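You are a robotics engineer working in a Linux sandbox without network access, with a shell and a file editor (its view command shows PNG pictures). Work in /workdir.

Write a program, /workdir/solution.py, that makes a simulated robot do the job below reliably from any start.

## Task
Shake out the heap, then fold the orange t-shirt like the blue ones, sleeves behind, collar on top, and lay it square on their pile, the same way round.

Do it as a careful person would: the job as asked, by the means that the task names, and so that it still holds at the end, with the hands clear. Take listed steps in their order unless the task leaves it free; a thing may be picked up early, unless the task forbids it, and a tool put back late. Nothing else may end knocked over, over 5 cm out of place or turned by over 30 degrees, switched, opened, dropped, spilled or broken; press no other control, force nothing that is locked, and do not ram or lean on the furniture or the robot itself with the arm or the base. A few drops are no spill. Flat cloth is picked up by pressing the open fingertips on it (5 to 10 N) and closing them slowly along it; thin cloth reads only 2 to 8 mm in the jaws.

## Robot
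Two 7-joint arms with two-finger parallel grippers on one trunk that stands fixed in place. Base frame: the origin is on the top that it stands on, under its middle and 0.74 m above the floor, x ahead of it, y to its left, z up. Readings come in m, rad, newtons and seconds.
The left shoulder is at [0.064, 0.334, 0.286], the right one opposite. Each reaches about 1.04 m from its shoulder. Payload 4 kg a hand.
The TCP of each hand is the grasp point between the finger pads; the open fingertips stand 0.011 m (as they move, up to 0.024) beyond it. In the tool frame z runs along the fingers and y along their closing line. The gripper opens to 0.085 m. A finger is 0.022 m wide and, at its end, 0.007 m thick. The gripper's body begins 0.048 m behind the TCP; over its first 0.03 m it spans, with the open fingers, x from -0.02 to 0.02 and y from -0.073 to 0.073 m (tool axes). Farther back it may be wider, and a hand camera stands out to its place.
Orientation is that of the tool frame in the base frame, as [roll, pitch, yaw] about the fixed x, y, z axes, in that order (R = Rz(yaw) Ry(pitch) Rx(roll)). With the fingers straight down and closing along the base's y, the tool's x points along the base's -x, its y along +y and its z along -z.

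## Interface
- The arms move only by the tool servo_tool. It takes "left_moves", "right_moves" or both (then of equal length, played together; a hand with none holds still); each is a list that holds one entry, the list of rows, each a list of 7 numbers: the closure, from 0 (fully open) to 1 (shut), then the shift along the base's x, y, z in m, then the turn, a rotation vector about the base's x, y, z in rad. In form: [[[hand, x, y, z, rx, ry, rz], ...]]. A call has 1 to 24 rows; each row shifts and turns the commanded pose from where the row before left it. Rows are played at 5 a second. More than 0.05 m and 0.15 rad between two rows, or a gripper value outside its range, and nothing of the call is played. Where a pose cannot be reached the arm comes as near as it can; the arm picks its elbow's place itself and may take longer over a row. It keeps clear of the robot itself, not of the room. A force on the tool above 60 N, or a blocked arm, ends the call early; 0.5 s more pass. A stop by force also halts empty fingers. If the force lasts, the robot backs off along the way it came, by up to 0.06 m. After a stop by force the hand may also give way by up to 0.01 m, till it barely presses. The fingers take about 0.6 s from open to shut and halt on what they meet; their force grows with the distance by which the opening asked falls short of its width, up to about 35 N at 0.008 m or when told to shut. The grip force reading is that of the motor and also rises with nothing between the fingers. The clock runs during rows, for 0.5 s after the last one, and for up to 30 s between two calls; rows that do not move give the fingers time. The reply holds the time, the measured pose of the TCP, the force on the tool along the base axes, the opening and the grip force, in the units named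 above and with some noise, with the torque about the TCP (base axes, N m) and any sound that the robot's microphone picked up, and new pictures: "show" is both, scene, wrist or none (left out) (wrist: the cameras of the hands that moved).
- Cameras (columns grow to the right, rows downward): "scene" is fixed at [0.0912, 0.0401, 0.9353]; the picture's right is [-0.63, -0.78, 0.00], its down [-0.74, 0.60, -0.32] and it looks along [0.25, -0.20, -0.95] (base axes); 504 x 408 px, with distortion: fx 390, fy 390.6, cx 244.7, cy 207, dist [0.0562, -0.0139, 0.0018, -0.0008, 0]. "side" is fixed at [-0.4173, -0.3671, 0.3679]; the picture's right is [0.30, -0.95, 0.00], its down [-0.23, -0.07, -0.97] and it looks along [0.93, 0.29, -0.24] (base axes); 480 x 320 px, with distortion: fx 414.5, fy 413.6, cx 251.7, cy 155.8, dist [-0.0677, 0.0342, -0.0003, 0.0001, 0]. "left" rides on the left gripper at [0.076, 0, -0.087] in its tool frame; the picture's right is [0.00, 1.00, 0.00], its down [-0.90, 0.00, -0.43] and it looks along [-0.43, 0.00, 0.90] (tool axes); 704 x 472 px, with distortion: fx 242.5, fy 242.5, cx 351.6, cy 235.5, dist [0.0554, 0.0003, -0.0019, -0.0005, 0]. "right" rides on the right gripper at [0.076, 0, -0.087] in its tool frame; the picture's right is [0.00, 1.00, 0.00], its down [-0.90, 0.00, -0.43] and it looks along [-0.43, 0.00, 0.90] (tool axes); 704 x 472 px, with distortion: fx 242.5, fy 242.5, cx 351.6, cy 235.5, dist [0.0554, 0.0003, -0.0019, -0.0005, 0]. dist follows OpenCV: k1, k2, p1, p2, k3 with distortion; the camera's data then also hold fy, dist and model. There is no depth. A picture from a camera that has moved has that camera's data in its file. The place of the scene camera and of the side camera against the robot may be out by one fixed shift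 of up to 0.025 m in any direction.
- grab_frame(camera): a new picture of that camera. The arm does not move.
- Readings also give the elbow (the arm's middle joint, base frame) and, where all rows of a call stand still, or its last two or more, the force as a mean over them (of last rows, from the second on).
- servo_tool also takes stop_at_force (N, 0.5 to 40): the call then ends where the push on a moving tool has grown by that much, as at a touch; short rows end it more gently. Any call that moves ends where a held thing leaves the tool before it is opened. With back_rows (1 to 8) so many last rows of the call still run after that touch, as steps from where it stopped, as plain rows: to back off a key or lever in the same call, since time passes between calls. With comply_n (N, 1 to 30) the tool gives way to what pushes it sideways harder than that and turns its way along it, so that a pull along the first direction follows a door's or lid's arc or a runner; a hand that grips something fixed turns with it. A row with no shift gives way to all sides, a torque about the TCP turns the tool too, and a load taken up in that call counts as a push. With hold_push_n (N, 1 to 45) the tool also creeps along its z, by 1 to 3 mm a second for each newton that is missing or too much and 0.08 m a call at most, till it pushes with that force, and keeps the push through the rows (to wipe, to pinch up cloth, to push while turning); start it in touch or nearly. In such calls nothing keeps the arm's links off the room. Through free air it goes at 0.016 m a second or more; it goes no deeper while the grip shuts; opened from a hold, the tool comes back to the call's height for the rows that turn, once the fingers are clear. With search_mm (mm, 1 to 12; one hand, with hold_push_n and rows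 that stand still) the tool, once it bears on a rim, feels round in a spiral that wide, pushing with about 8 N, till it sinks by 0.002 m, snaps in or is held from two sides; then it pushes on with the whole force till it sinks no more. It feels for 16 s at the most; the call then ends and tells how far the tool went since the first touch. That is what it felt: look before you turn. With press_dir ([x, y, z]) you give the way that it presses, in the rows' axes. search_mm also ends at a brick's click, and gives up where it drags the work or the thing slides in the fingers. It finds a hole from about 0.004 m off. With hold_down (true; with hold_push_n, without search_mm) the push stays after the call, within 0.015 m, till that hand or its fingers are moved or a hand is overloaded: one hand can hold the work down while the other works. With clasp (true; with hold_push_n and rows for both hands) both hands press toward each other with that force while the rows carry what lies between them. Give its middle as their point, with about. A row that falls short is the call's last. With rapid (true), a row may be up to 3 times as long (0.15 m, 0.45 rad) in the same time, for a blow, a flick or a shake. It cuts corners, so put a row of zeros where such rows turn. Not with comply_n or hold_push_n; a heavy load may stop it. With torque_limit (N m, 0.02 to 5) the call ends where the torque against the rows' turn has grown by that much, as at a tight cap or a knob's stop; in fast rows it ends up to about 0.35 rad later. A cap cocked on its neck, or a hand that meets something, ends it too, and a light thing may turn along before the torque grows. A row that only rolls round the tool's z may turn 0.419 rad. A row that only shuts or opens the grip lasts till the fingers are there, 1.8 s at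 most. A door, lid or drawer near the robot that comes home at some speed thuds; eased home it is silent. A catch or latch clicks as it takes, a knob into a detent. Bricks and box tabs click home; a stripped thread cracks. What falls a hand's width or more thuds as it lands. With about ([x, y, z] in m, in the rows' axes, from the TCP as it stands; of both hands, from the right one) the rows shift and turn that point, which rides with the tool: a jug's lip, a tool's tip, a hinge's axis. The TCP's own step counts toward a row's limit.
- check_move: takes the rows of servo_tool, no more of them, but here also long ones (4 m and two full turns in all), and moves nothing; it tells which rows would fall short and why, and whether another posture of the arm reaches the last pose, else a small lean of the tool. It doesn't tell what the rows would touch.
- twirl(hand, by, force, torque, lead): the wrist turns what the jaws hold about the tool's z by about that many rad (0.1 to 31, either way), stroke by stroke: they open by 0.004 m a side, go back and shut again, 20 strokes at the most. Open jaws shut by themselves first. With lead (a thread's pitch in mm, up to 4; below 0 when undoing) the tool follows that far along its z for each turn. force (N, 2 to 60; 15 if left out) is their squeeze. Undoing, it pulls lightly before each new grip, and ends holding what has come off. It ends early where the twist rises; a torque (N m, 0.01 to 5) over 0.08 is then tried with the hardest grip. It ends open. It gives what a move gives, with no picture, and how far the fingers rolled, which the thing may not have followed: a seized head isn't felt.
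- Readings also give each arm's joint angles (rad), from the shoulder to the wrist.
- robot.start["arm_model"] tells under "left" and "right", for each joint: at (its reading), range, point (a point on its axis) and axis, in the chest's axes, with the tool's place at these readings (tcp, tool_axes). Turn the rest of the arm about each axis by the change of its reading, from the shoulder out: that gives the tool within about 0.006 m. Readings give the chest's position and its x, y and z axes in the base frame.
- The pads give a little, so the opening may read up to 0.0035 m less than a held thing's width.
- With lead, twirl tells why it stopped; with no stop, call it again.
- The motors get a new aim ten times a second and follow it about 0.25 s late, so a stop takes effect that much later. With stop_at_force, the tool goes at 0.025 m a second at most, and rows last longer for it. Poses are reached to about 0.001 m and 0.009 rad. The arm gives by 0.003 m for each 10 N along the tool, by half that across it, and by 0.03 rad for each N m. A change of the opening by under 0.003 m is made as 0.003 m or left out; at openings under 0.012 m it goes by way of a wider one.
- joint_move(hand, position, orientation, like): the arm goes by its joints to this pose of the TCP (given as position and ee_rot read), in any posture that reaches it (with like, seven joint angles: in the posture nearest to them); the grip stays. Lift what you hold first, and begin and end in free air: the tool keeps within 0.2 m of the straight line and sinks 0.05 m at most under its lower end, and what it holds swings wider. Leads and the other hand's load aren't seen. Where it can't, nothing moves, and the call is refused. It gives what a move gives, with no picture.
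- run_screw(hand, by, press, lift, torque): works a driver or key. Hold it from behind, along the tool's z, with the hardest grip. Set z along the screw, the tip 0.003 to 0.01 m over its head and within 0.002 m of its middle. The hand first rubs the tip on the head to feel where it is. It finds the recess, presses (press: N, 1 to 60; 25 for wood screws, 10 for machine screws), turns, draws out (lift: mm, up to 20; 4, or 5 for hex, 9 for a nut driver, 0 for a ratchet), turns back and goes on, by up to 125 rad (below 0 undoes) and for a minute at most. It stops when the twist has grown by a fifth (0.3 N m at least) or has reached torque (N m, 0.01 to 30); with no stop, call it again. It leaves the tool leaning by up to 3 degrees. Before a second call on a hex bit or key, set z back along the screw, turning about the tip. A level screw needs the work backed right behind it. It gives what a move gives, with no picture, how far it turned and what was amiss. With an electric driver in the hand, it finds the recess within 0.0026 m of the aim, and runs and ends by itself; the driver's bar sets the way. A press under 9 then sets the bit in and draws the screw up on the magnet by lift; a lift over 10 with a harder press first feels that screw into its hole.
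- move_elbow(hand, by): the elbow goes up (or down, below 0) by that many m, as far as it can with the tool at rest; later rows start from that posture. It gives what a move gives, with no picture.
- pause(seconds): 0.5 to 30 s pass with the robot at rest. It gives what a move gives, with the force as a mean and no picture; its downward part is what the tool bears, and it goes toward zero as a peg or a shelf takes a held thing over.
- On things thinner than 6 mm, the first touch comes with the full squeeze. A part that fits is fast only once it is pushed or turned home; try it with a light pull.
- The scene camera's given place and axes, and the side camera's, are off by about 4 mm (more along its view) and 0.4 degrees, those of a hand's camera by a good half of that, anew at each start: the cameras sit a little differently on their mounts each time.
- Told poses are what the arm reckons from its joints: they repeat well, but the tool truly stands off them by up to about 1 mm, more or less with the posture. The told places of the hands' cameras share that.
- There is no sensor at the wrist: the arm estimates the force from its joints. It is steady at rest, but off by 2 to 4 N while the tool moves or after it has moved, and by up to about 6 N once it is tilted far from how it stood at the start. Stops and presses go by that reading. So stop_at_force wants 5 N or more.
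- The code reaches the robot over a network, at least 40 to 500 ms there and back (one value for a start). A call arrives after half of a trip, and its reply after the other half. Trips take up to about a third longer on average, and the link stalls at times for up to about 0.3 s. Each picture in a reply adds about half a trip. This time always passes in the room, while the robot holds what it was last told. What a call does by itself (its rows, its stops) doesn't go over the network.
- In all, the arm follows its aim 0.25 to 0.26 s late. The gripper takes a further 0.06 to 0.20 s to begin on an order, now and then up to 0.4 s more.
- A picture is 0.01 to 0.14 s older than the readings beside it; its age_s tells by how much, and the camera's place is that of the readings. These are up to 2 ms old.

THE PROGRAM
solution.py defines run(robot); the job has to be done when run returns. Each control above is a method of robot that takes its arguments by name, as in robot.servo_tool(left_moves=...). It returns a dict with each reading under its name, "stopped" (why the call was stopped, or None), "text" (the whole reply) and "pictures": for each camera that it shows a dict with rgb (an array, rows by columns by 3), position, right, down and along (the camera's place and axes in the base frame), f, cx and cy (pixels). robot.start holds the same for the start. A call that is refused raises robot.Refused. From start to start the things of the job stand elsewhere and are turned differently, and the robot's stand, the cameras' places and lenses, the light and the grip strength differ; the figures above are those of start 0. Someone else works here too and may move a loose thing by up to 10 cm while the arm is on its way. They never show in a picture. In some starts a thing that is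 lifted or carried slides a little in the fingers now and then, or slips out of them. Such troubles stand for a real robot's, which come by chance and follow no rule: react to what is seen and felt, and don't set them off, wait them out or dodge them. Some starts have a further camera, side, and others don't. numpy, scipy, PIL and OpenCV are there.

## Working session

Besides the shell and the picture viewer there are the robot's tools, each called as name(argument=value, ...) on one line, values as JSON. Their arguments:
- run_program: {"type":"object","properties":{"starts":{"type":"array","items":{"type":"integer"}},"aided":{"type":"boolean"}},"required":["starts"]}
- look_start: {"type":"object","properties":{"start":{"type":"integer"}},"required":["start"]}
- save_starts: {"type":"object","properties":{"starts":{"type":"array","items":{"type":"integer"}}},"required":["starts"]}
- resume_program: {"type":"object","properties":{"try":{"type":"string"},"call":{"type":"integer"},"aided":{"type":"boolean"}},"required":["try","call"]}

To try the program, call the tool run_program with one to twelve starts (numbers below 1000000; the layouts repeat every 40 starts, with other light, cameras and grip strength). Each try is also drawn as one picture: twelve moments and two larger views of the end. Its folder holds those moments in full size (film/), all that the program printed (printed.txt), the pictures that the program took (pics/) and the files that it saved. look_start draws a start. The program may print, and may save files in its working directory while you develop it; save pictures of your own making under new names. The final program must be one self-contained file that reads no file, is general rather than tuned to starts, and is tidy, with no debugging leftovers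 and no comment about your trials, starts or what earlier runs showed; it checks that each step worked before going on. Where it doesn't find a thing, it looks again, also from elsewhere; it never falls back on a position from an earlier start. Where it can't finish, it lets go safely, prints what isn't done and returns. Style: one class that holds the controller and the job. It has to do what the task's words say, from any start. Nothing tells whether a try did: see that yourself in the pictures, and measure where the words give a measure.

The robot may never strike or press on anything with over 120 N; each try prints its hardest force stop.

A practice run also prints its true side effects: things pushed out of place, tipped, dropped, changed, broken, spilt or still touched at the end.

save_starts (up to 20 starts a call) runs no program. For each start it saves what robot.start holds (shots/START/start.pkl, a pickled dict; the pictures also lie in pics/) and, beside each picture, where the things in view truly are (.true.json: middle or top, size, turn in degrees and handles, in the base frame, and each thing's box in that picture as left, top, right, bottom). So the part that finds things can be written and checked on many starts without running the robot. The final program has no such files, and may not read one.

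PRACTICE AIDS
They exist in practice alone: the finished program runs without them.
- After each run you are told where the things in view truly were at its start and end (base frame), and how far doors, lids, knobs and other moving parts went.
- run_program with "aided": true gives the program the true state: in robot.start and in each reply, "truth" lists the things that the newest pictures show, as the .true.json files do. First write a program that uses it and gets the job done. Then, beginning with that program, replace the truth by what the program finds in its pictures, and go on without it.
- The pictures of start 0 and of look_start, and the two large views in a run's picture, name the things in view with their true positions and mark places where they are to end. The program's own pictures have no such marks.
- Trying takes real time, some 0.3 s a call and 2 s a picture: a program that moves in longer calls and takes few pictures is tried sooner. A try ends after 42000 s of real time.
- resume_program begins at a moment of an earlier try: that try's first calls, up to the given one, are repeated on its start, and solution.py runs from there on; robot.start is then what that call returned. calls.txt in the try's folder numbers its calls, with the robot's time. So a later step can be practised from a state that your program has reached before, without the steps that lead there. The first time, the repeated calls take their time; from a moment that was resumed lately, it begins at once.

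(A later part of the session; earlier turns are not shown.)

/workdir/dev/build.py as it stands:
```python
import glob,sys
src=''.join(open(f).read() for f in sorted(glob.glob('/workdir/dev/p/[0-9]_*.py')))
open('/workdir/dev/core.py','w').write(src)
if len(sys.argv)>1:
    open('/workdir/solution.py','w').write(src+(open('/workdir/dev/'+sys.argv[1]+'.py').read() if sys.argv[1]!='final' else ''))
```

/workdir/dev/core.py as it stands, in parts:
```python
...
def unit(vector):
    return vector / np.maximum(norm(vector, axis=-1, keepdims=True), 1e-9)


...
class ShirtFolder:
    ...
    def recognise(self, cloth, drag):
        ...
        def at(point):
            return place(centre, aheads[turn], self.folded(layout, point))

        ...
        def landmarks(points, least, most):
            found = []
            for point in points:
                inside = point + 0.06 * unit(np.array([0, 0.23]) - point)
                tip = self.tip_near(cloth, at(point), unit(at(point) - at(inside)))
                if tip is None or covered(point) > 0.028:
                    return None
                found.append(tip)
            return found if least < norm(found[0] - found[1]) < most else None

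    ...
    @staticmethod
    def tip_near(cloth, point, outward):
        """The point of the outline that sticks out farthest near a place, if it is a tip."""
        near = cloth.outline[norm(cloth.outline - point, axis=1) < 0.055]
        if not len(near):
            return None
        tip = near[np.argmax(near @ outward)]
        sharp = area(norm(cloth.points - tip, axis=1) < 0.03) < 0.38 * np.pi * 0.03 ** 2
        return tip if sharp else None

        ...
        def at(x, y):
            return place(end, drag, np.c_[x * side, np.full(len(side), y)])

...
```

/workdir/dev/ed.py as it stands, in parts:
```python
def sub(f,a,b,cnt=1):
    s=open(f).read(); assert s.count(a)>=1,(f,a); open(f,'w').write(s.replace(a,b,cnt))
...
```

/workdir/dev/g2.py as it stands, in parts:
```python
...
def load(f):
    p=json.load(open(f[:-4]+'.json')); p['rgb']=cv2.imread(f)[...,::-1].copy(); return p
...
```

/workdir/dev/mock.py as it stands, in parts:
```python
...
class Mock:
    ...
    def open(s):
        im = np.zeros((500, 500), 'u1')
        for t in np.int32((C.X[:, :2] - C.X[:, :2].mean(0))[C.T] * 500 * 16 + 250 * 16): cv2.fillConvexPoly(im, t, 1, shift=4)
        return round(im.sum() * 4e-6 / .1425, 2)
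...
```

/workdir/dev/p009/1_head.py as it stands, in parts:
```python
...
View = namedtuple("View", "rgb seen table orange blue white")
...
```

```bash
cd /workdir; cat dev/ds.py dev/v3.py dev/v4.py | cut -c1-260; ls runs | head -80
```

```text
"""Replay of saved pictures through the present code."""
import sys,glob,re,pickle,json,os; sys.path.insert(0,'/workdir/dev')
from core import *; from mont import mont; from g2 import load, proj
class R:
    def grab_frame(s,camera): return {'pictures':{camera:s.pic}}
_r=R(); _r.start=pickle.load(open('/workdir/shots/32/start.pkl','rb')); F=ShirtFolder(_r)
def px(p): i=(np.asarray(p)-GRID[0,0])/CELL; return (int(699-i[1]),int(499-i[0]))
def frames(d):
    H=pickle.load(open(d+'/hist.pkl','rb')); fs=[f for f in sorted(glob.glob(d+'/pics/*.png')) if '/000_' not in f]
    G=[]; last={}
    for i,(k,kw,r) in enumerate(H):
        last={**last,**r}
        if k=='grab_frame': G.append((i+1,kw['camera'],last))
    log=open(d+'/log.txt').read(); looks={int(m[1]):m[2] for m in re.finditer(r'#(\d+)\] looked (\w+)',log)}
    m=re.search(r'pile \[ ?(\S+) +(\S+) *\] (\S+) \[(\S+) +(\S+) *\]',log); v=[float(x) for x in m.groups()]
    F.pile=Pile(np.array(v[:2]),towards(np.radians(v[2])),np.array(v[3:])); F.edge_distance=np.load(d+'/edge.npy').astype(float); F.tint={}
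    out=[]
    for (n,c,r),f in zip(G,fs):
        assert c in f,(c,f)
        out.append(dict(n=n,cam=c,r=r,f=f,tag=looks.get(n),truth=next((t for t in r.get('truth') or [] if 'orange' in t['name']),None),all=r.get('truth')))
    for e in out[:3]: see(e,0.)
    return out
def see(e,height=None):
    _r.pic=load(e['f']); F.reading=e['r']; F.at={h:F.measured(h) for h in HANDS}; return F.view(e['cam'],height)
def cloth(v):
    mask,star=F.shirt_mask(v); return Cloth(mask,GRID[mask],GRID[mask&~ndimage.binary_erosion(mask)],star,v)
from ds import *
T=[];D=[]
for d in sorted(glob.glob(f'/workdir/runs/{sys.argv[1]}_start*')):
    s=d.split('start')[1]; E=frames(d); log=open(d+'/log.txt').read()
    for e in E:
        if e['tag'] not in('diam','sleeves','flat','swap'): continue
        pre=log[:log.index(f"#{e['n']}] looked")]; m=re.findall(r"\(\[(\S+), (\S+)\], (-?\d+), (-?\d)\)",pre)[-1]; drag=towards(np.radians(int(m[2])))
        v=see(e); c=cloth(v)
        D.append(dict(s=s,n=e['n'],tag=e['tag'],drag=drag,mask=c.mask,star=c.star,rgb=v.rgb,seen=v.seen,truth=e['truth'],pile=F.pile,edge=F.edge_distance.astype('f2')))
pickle.dump(D,open(f'/workdir/dev/looks{sys.argv[1]}.pkl','wb'))
from ds import *
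T=[]
for run in sys.argv[1:]:
  for e in pickle.load(open(f'/workdir/dev/looks{run}.pkl','rb')):
    mask=e['mask']; c=Cloth(mask,GRID[mask],GRID[mask&~ndimage.binary_erosion(mask)],e['star'],View(e['rgb'],e['seen'],*[None]*4)); F.pile=e['pile']; F.edge_distance=e['edge'].astype(float)
    sh=F.recognise(c,e['drag']); o=e['rgb'][::-1,::-1,::-1].copy()
    for p in c.outline: o[px(p)[::-1]]=255
    for k,col in ((sh.corners,(0,0,255)),(sh.cuffs,(255,0,0))):
        for i,p in enumerate(k):
            if p is not None: cv2.circle(o,px(p),8,col,1+i)
    t=e['truth']
    if t:
        for i,q in enumerate(t['own_corners']): cv2.putText(o,'ABCD'[i],tuple(np.add(px(q[:2]),(-4,4))),0,.45,(0,0,0),1)
        cv2.putText(o,'n',tuple(np.add(px(t['neck'][:2]),(-4,4))),0,.45,(0,0,0),1)
    m=np.clip(px(c.points.mean(0)),160,(540,340)); o=o[m[1]-160:m[1]+160,m[0]-160:m[0]+160].copy()
    cv2.arrowedLine(o,(290,290),tuple(np.int32((290,290)-25*e['drag'][::-1])),(255,255,255),1)
    cv2.putText(o,f"{e['s']} {e['tag']} m{sh.match:.2f} {sh.face_up} a{area(mask):.3f}",(3,16),0,.55,(0,255,255),2); T.append(o)
cv2.imwrite('/workdir/v/a.png',mont(T,7,.88))
003_start10
004_start0
004_start1
004_start13
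004_start17
004_start2
004_start24
004_start3
004_start31
004_start39
004_start5
004_start7
004_start9
005_start10
005_start13
005_start17
005_start2
005_start24
005_start25
005_start30
005_start32
005_start33
005_start34
005_start5
005_start64
007_start112
007_start152
007_start192
007_start232
007_start272
007_start312
007_start352
007_start392
007_start432
007_start472
007_start512
007_start72
008_start112
008_start152
008_start192
008_start232
008_start272
008_start312
008_start352
008_start392
008_start432
008_start472
008_start512
008_start72
009_start0
009_start1
009_start12
009_start13
009_start2
009_start20
009_start29
009_start3
009_start32
009_start34
009_start39
009_start6
mock_start0
mock_start12
mock_start20
mock_start29
mock_start32
```

```bash
cd /workdir/dev; python3 - <<'E'
s=open('v3.py').read().replace("seen=v.seen,","seen=v.seen,view=v._replace(warmth=v.warmth.astype('f2'))._asdict(),").replace("'flat','swap')","'flat','swap')"); open('v3.py','w').write(s)
s=open('v4.py').read().replace("View(e['rgb'],e['seen'],*[None]*4)","View(**e['view'])").replace("enumerate(k)","enumerate(k or [])"); open('v4.py','w').write(s)
E
time python3 v3.py 009 && time python3 v4.py 009
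```

```text
real	0m12.465s
user	0m11.757s
sys	0m0.903s

real	0m2.882s
user	0m4.073s
sys	0m0.236s
```

View /workdir/v/a.png

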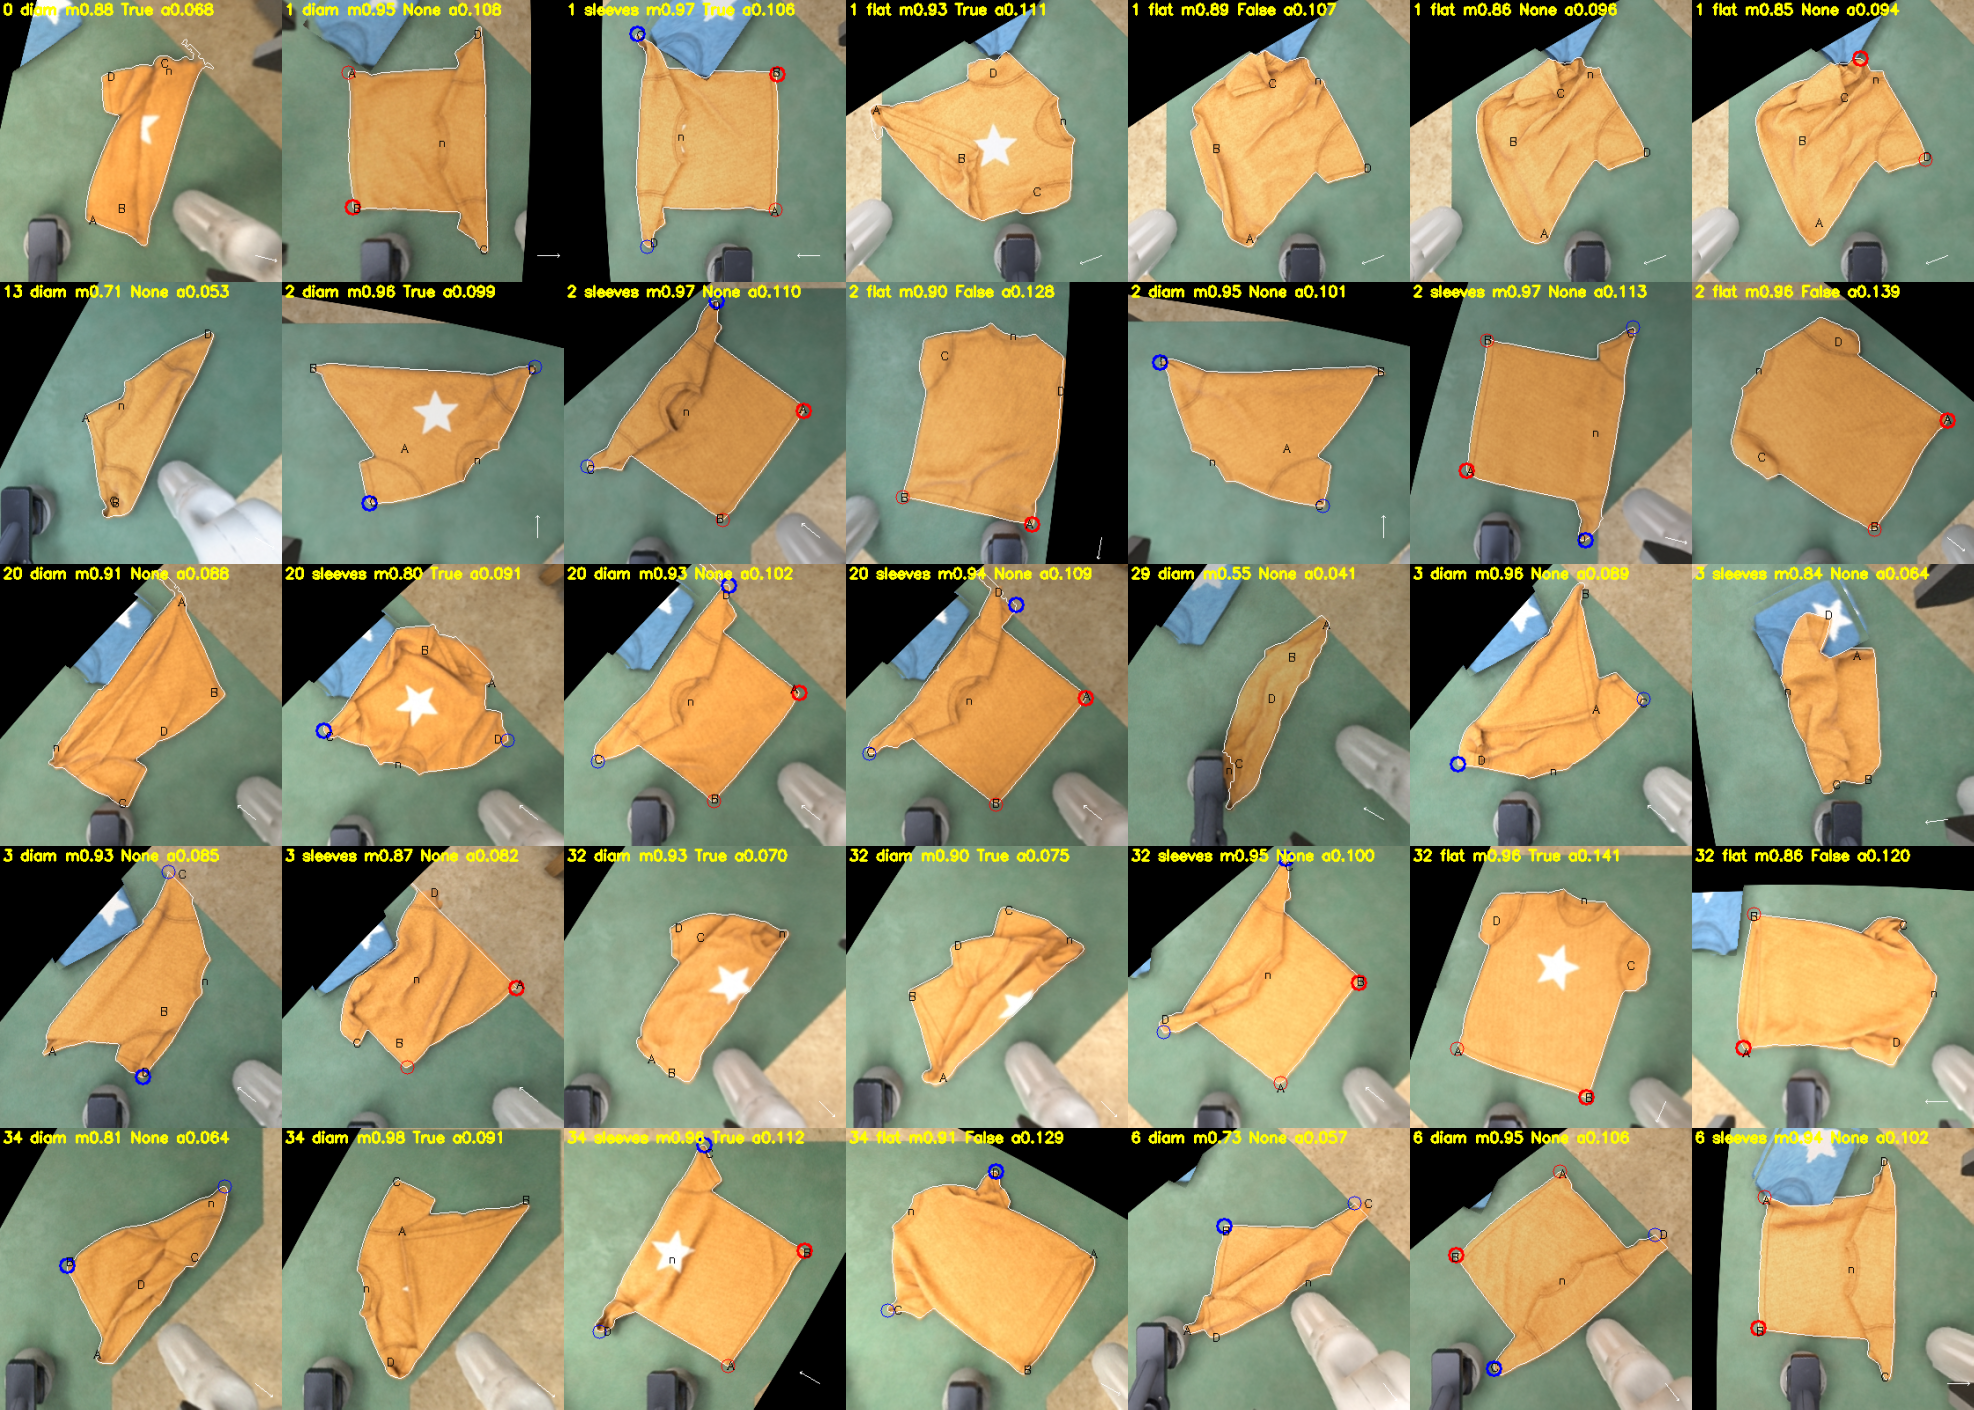

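```bash
cd /workdir/dev; cat ed.py; python3 - <<'E'
from ed import *
sub(V,"tip = self.tip_near(cloth, at(point), unit(at(point) - at(inside)))","tip = self.tip_near(cloth, at(point), unit(at(point) - at(inside)),\n                                    np.interp(match.max(), (0.9, 0.96), (0.38, 0.47)))")
sub(V,"def tip_near(cloth, point, outward):","def tip_near(cloth, point, outward, bluntness):")
sub(V,"< 0.38 * np.pi * 0.03 ** 2","< bluntness * np.pi * 0.03 ** 2")
E
cd ..; python3 dev/build.py; python3 dev/build.py dbg; cd dev; python3 v4.py 009; python3 - <<'E'
import pickle,numpy as np
L=pickle.load(open('lay.pkl','rb'))
for k in range(40): print(k,L[k]['straight'],np.round(L[k]['pile'],2),round(L[k]['yaw']),np.round(L[k]['heap'],2),round(float(np.nanmedian(L[k]['edge'][:2])),3))
E
```

```text
def sub(f,a,b,cnt=1):
    s=open(f).read(); assert s.count(a)>=1,(f,a); open(f,'w').write(s.replace(a,b,cnt))
def between(f,a,b,new):
    s=open(f).read(); i=s.index(a); j=s.index(b,i) if b else len(s); open(f,'w').write(s[:i]+new+s[j:])
H,M,V,P,D,J=('/workdir/dev/p/'+n+'.py' for n in ('1_head','2_motion','3_vision','4_plan','5_hand','6_job'))
0 False [0.5  0.06] 34 [ 0.17 -0.18] 0.52
1 False [0.56 0.06] 53 [ 0.21 -0.17] 0.519
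2 True [0.44 0.46] 91 [0.35 0.04] 0.618
3 False [0.44 0.06] 27 [ 0.17 -0.13] 0.471
4 False [0.48 0.02] 40 [ 0.18 -0.18] 0.522
5 True [0.42 0.39] 82 [ 0.36 -0.02] 0.616
6 False [ 0.48 -0.01] 64 [ 0.19 -0.2 ] 0.515
7 False [0.51 0.05] 32 [ 0.2  -0.16] 0.521
8 False [0.5 0. ] 50 [ 0.17 -0.18] 0.52
9 False [0.5  0.11] 53 [ 0.23 -0.08] 0.47
10 True [0.44 0.27] 87 [ 0.37 -0.07] 0.614
11 False [0.48 0.02] 56 [ 0.19 -0.18] 0.516
12 False [ 0.45 -0.01] 50 [ 0.16 -0.19] 0.519
13 True [0.39 0.28] 108 [ 0.25 -0.12] 0.518
14 False [0.51 0.06] 42 [ 0.18 -0.2 ] 0.518
15 False [0.44 0.1 ] 46 [ 0.15 -0.1 ] 0.422
16 False [0.51 0.07] 54 [ 0.13 -0.14] 0.469
17 True [0.44 0.35] 92 [0.37 0.04] 0.618
18 False [ 0.46 -0.02] 36 [ 0.19 -0.19] 0.514
19 False [0.45 0.06] 26 [ 0.13 -0.15] 0.468
20 False [0.44 0.03] 54 [ 0.15 -0.16] 0.469
21 False [0.46 0.05] 35 [ 0.19 -0.13] 0.47
22 False [0.47 0.02] 71 [ 0.18 -0.2 ] 0.517
23 False [0.49 0.07] 54 [ 0.17 -0.13] 0.474
24 True [0.44 0.28] 103 [ 0.35 -0.05] 0.614
25 True [0.39 0.28] 108 [ 0.27 -0.12] 0.501
26 False [0.5  0.05] 39 [ 0.19 -0.2 ] 0.523
27 False [0.55 0.07] 55 [ 0.2  -0.16] 0.521
28 False [0.55 0.02] 46 [ 0.16 -0.19] 0.524
29 False [0.41 0.05] 56 [ 0.08 -0.15] 0.423
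30 True [0.43 0.31] 74 [ 0.36 -0.07] 0.613
31 False [0.55 0.07] 30 [ 0.22 -0.15] 0.516
32 True [0.43 0.24] 84 [ 0.37 -0.11] 0.61
33 True [0.42 0.32] 99 [ 0.36 -0.07] 0.614
34 True [0.37 0.45] 65 [0.3  0.09] 0.565
35 False [0.5 0.1] 60 [ 0.17 -0.12] 0.469
36 False [ 0.45 -0.01] 42 [ 0.18 -0.18] 0.521
37 False [0.47 0.02] 31 [ 0.17 -0.18] 0.517
38 False [0.5  0.03] 30 [ 0.22 -0.16] 0.516
39 False [0.48 0.15] 53 [ 0.17 -0.07] 0.416
```

run_program(starts=[32,34,10,17,25,1,4,9,14,19,36,15], aided=true)

```text
start 32: the program ran to its end; ended at 499 s after 194 calls; force stops 0; side effects: child tee is still touched; picture: runs/010_start32/film.png
truly, at the start (base frame, m): orange t-shirt middle [0.371, -0.108, 0.028], its own corners (two of the hem, then the upper outer ends) [[0.434, -0.09, 0.002], [0.363, -0.031, 0.002], [0.323, -0.024, 0.001], [0.452, -0.154, 0.001]], the middle of its top edge [0.275, -0.143, 0.002], 20% lying open; folded blue t-shirt middle [0.427, 0.242, 0.031], turned 84.0 degrees; folded blue t-shirt middle [0.429, 0.256, 0.01], turned 81.0 degrees
truly, at the end (base frame, m): orange t-shirt middle [0.25, -0.108, 0.013], its own corners (two of the hem, then the upper outer ends) [[0.208, -0.029, 0.015], [0.047, 0.041, 0.005], [0.194, -0.012, 0.001], [0.407, -0.29, 0.02]], the middle of its top edge [0.369, -0.098, 0.002], 45% lying open

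start 34: the program ran to its end; ended at 501 s after 220 calls; force stops 0; side effects: none; picture: runs/010_start34/film.png
truly, at the start (base frame, m): orange t-shirt middle [0.299, 0.089, 0.028], its own corners (two of the hem, then the upper outer ends) [[0.235, 0.075, 0.002], [0.302, 0.012, 0.002], [0.341, 0.002, 0.001], [0.222, 0.141, 0.001]], the middle of its top edge [0.397, 0.117, 0.002], 20% lying open; folded blue t-shirt middle [0.369, 0.449, 0.031], turned 65.0 degrees; folded blue t-shirt middle [0.375, 0.45, 0.01], turned 63.0 degrees
truly, at the end (base frame, m): orange t-shirt middle [0.398, -0.01, 0.016], its own corners (two of the hem, then the upper outer ends) [[0.36, -0.099, 0.002], [0.342, -0.24, 0.002], [0.436, 0.091, 0.016], [0.471, 0.109, 0.001]], the middle of its top edge [0.311, 0.121, 0.002], 40% lying open; folded blue t-shirt middle [0.369, 0.449, 0.031], turned 65.0 degrees; folded blue t-shirt middle [0.375, 0.45, 0.01], turned 63.0 degrees

start 10: the program ran to its end; ended at 117 s after 47 calls; force stops 0; side effects: child tee is still touched; picture: runs/010_start10/film.png
truly, at the start (base frame, m): orange t-shirt middle [0.367, -0.068, 0.028], its own corners (two of the hem, then the upper outer ends) [[0.416, -0.112, 0.002], [0.428, -0.021, 0.002], [0.413, 0.016, 0.001], [0.37, -0.161, 0.001]], the middle of its top edge [0.287, -0.005, 0.002], 21% lying open; folded blue t-shirt middle [0.445, 0.266, 0.031], turned 87.0 degrees; folded blue t-shirt middle [0.446, 0.278, 0.01], turned 84.0 degrees
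truly, at the end (base frame, m): orange t-shirt middle [0.455, -0.321, 0.022], its own corners (two of the hem, then the upper outer ends) [[0.434, -0.128, 0.002], [0.435, -0.165, 0.013], [0.454, -0.393, 0.001], [0.428, -0.348, 0.001]], the middle of its top edge [0.465, -0.428, 0.002], 32% lying open; folded blue t-shirt middle [0.445, 0.266, 0.031], turned 87.0 degrees; folded blue t-shirt middle [0.446, 0.278, 0.01], turned 84.0 degrees
error

start 17: the program ran to its end; ended at 417 s after 199 calls; force stops 0; side effects: none; picture: runs/010_start17/film.png
truly, at the start (base frame, m): orange t-shirt middle [0.369, 0.035, 0.028], its own corners (two of the hem, then the upper outer ends) [[0.429, 0.008, 0.002], [0.413, 0.098, 0.002], [0.387, 0.129, 0.001], [0.401, -0.053, 0.001]], the middle of its top edge [0.274, 0.07, 0.002], 20% lying open; folded blue t-shirt middle [0.435, 0.353, 0.031], turned 92.0 degrees; folded blue t-shirt middle [0.435, 0.36, 0.01], turned 90.0 degrees
truly, at the end (base frame, m): orange t-shirt middle [0.438, 0.357, 0.056], its own corners (two of the hem, then the upper outer ends) [[0.338, 0.353, 0.051], [0.341, 0.373, 0.05], [0.402, 0.389, 0.059], [0.421, 0.264, 0.044]], the middle of its top edge [0.34, 0.349, 0.059], 25% lying open; folded blue t-shirt middle [0.435, 0.353, 0.031], turned 92.0 degrees

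start 25: the program ran to its end; ended at 498 s after 218 calls; force stops 0; side effects: none; picture: runs/010_start25/film.png
truly, at the start (base frame, m): orange t-shirt middle [0.269, -0.116, 0.028], its own corners (two of the hem, then the upper outer ends) [[0.327, -0.146, 0.002], [0.316, -0.055, 0.002], [0.292, -0.023, 0.001], [0.295, -0.205, 0.001]], the middle of its top edge [0.176, -0.075, 0.002], 20% lying open
truly, at the end (base frame, m): orange t-shirt middle [0.283, -0.325, 0.012], its own corners (two of the hem, then the upper outer ends) [[0.269, -0.316, 0.029], [0.263, -0.593, 0.014], [0.234, -0.299, 0.001], [0.411, -0.121, 0.01]], the middle of its top edge [0.241, -0.179, 0.002], 48% lying open; folded blue t-shirt middle [0.324, 0.222, 0.031], turned 94.0 degrees; folded blue t-shirt middle [0.322, 0.228, 0.01], turned 92.0 degrees

start 1: the program ran to its end; ended at 548 s after 234 calls; force stops 0; side effects: none; picture: runs/010_start1/film.png
truly, at the start (base frame, m): orange t-shirt middle [0.208, -0.172, 0.027], its own corners (two of the hem, then the upper outer ends) [[0.209, -0.182, 0.001], [0.228, -0.127, 0.001], [0.241, -0.089, 0.002], [0.177, -0.259, 0.001]], the middle of its top edge [0.295, -0.109, 0.003], 24% lying open; folded blue t-shirt middle [0.559, 0.057, 0.031], turned 53.0 degrees; folded blue t-shirt middle [0.56, 0.061, 0.01], turned 51.0 degrees
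truly, at the end (base frame, m): orange t-shirt middle [0.271, -0.037, 0.02], its own corners (two of the hem, then the upper outer ends) [[0.528, 0.017, 0.045], [0.334, -0.059, 0.005], [0.053, -0.101, 0.007], [0.363, -0.03, 0.001]], the middle of its top edge [0.149, -0.09, 0.001], 29% lying open
truly, parts that move: spares box right front ear turns from 90 (shut) to 0 (open) degrees: -0 at the start, -0 to -0 on the way, -0 at the end

start 4: the program ran to its end; ended at 454 s after 163 calls; force stops 0; side effects: none; picture: runs/010_start4/film.png
truly, at the start (base frame, m): orange t-shirt middle [0.181, -0.181, 0.028], its own corners (two of the hem, then the upper outer ends) [[0.199, -0.118, 0.002], [0.112, -0.147, 0.002], [0.085, -0.177, 0.001], [0.263, -0.137, 0.001]], the middle of its top edge [0.159, -0.281, 0.002], 20% lying open; folded blue t-shirt middle [0.482, 0.015, 0.031], turned 40.0 degrees; folded blue t-shirt middle [0.493, 0.023, 0.01], turned 37.0 degrees
truly, at the end (base frame, m): orange t-shirt middle [0.308, -0.079, 0.017], its own corners (two of the hem, then the upper outer ends) [[0.275, -0.074, 0.012], [0.427, -0.246, 0.002], [0.269, -0.084, 0.001], [0.324, 0.09, 0.001]], the middle of its top edge [0.154, -0.008, 0.002], 41% lying open
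truly, parts that move: spares box right front ear turns from 90 (shut) to 0 (open) degrees: -0 at the start, -0 to -0 on the way, -0 at the end; spares box right side turns from 90 (shut) to 0 (open) degrees: 0 at the start, 0 to 0 on the way, 0 at the end; spares box right back ear turns from 90 (shut) to 0 (open) degrees: 0 at the start, 0 to 0 on the way, 0 at the end; spares box right lid wing turns from 90 (shut) to 0 (open) degrees: 0 at the start, 0 to 0 on the way, 0 at the end

start 9: the program ran to its end; ended at 480 s after 207 calls; force stops 0; side effects: none; picture: runs/010_start9/film.png
truly, at the start (base frame, m): orange t-shirt middle [0.229, -0.082, 0.027], its own corners (two of the hem, then the upper outer ends) [[0.237, -0.075, 0.001], [0.179, -0.084, 0.001], [0.139, -0.088, 0.002], [0.32, -0.071, 0.001]], the middle of its top edge [0.134, -0.031, 0.003], 24% lying open; folded blue t-shirt middle [0.498, 0.109, 0.031], turned 53.0 degrees; folded blue t-shirt middle [0.499, 0.113, 0.01], turned 50.0 degrees
truly, at the end (base frame, m): orange t-shirt middle [0.296, 0.17, 0.017], its own corners (two of the hem, then the upper outer ends) [[0.236, -0.027, 0.002], [0.195, 0.056, 0.005], [0.313, 0.313, 0.001], [0.185, 0.161, 0.017]], the middle of its top edge [0.333, 0.342, 0.002], 38% lying open

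start 14: the program ran to its end; ended at 404 s after 184 calls; force stops 0; side effects: child tee is still touched; picture: runs/010_start14/film.png
truly, at the start (base frame, m): orange t-shirt middle [0.184, -0.199, 0.028], its own corners (two of the hem, then the upper outer ends) [[0.234, -0.241, 0.002], [0.243, -0.149, 0.002], [0.227, -0.113, 0.001], [0.191, -0.292, 0.001]], the middle of its top edge [0.102, -0.139, 0.002], 21% lying open; folded blue t-shirt middle [0.513, 0.063, 0.031], turned 42.0 degrees; folded blue t-shirt middle [0.523, 0.07, 0.01], turned 39.0 degrees
truly, at the end (base frame, m): orange t-shirt middle [0.251, 0.209, 0.273], its own corners (two of the hem, then the upper outer ends) [[0.266, 0.14, 0.29], [0.232, 0.184, 0.52], [0.303, 0.19, 0.212], [0.243, 0.295, 0.06]], the middle of its top edge [0.241, 0.116, 0.116], 13% lying open
error

start 19: the program ran to its end; ended at 457 s after 196 calls; force stops 0; side effects: none; picture: runs/010_start19/film.png
truly, at the start (base frame, m): orange t-shirt middle [0.133, -0.149, 0.028], its own corners (two of the hem, then the upper outer ends) [[0.075, -0.117, 0.002], [0.084, -0.209, 0.002], [0.107, -0.242, 0.001], [0.108, -0.059, 0.001]], the middle of its top edge [0.225, -0.193, 0.002], 20% lying open; folded blue t-shirt middle [0.446, 0.06, 0.031], turned 26.0 degrees; folded blue t-shirt middle [0.453, 0.06, 0.01], turned 23.0 degrees
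truly, at the end (base frame, m): orange t-shirt middle [0.211, -0.26, 0.018], its own corners (two of the hem, then the upper outer ends) [[0.369, -0.342, 0.01], [0.205, -0.236, 0.005], [0.004, -0.116, 0.005], [0.395, -0.356, 0.006]], the middle of its top edge [0.217, -0.194, 0.005], 34% lying open

start 36: the program ran to its end; ended at 501 s after 190 calls; force stops 0; side effects: none; picture: runs/010_start36/film.png
truly, at the start (base frame, m): orange t-shirt middle [0.179, -0.18, 0.028], its own corners (two of the hem, then the upper outer ends) [[0.186, -0.115, 0.002], [0.105, -0.159, 0.002], [0.084, -0.193, 0.001], [0.252, -0.123, 0.001]], the middle of its top edge [0.176, -0.282, 0.002], 20% lying open; folded blue t-shirt middle [0.449, -0.011, 0.031], turned 42.0 degrees; folded blue t-shirt middle [0.458, -0.005, 0.01], turned 40.0 degrees
truly, at the end (base frame, m): orange t-shirt middle [0.308, 0.106, 0.017], its own corners (two of the hem, then the upper outer ends) [[0.251, 0.027, 0.002], [0.16, -0.084, 0.002], [0.266, 0.104, 0.01], [0.371, 0.255, 0.001]], the middle of its top edge [0.402, 0.254, 0.019], 37% lying open

start 15: the program ran to its end; ended at 440 s after 170 calls; force stops 0; side effects: none; picture: runs/010_start15/film.png
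truly, at the start (base frame, m): orange t-shirt middle [0.146, -0.095, 0.028], its own corners (two of the hem, then the upper outer ends) [[0.182, -0.149, 0.002], [0.217, -0.064, 0.002], [0.212, -0.024, 0.001], [0.126, -0.186, 0.001]], the middle of its top edge [0.085, -0.013, 0.002], 20% lying open; folded blue t-shirt middle [0.445, 0.095, 0.031], turned 46.0 degrees; folded blue t-shirt middle [0.452, 0.1, 0.01], turned 43.0 degrees
truly, at the end (base frame, m): orange t-shirt middle [0.248, 0.015, 0.012], its own corners (two of the hem, then the upper outer ends) [[0.361, -0.182, 0.048], [0.195, -0.06, 0.002], [0.1, 0.134, 0.002], [0.27, 0.112, 0.024]], the middle of its top edge [0.145, 0.124, 0.016], 40% lying open
```

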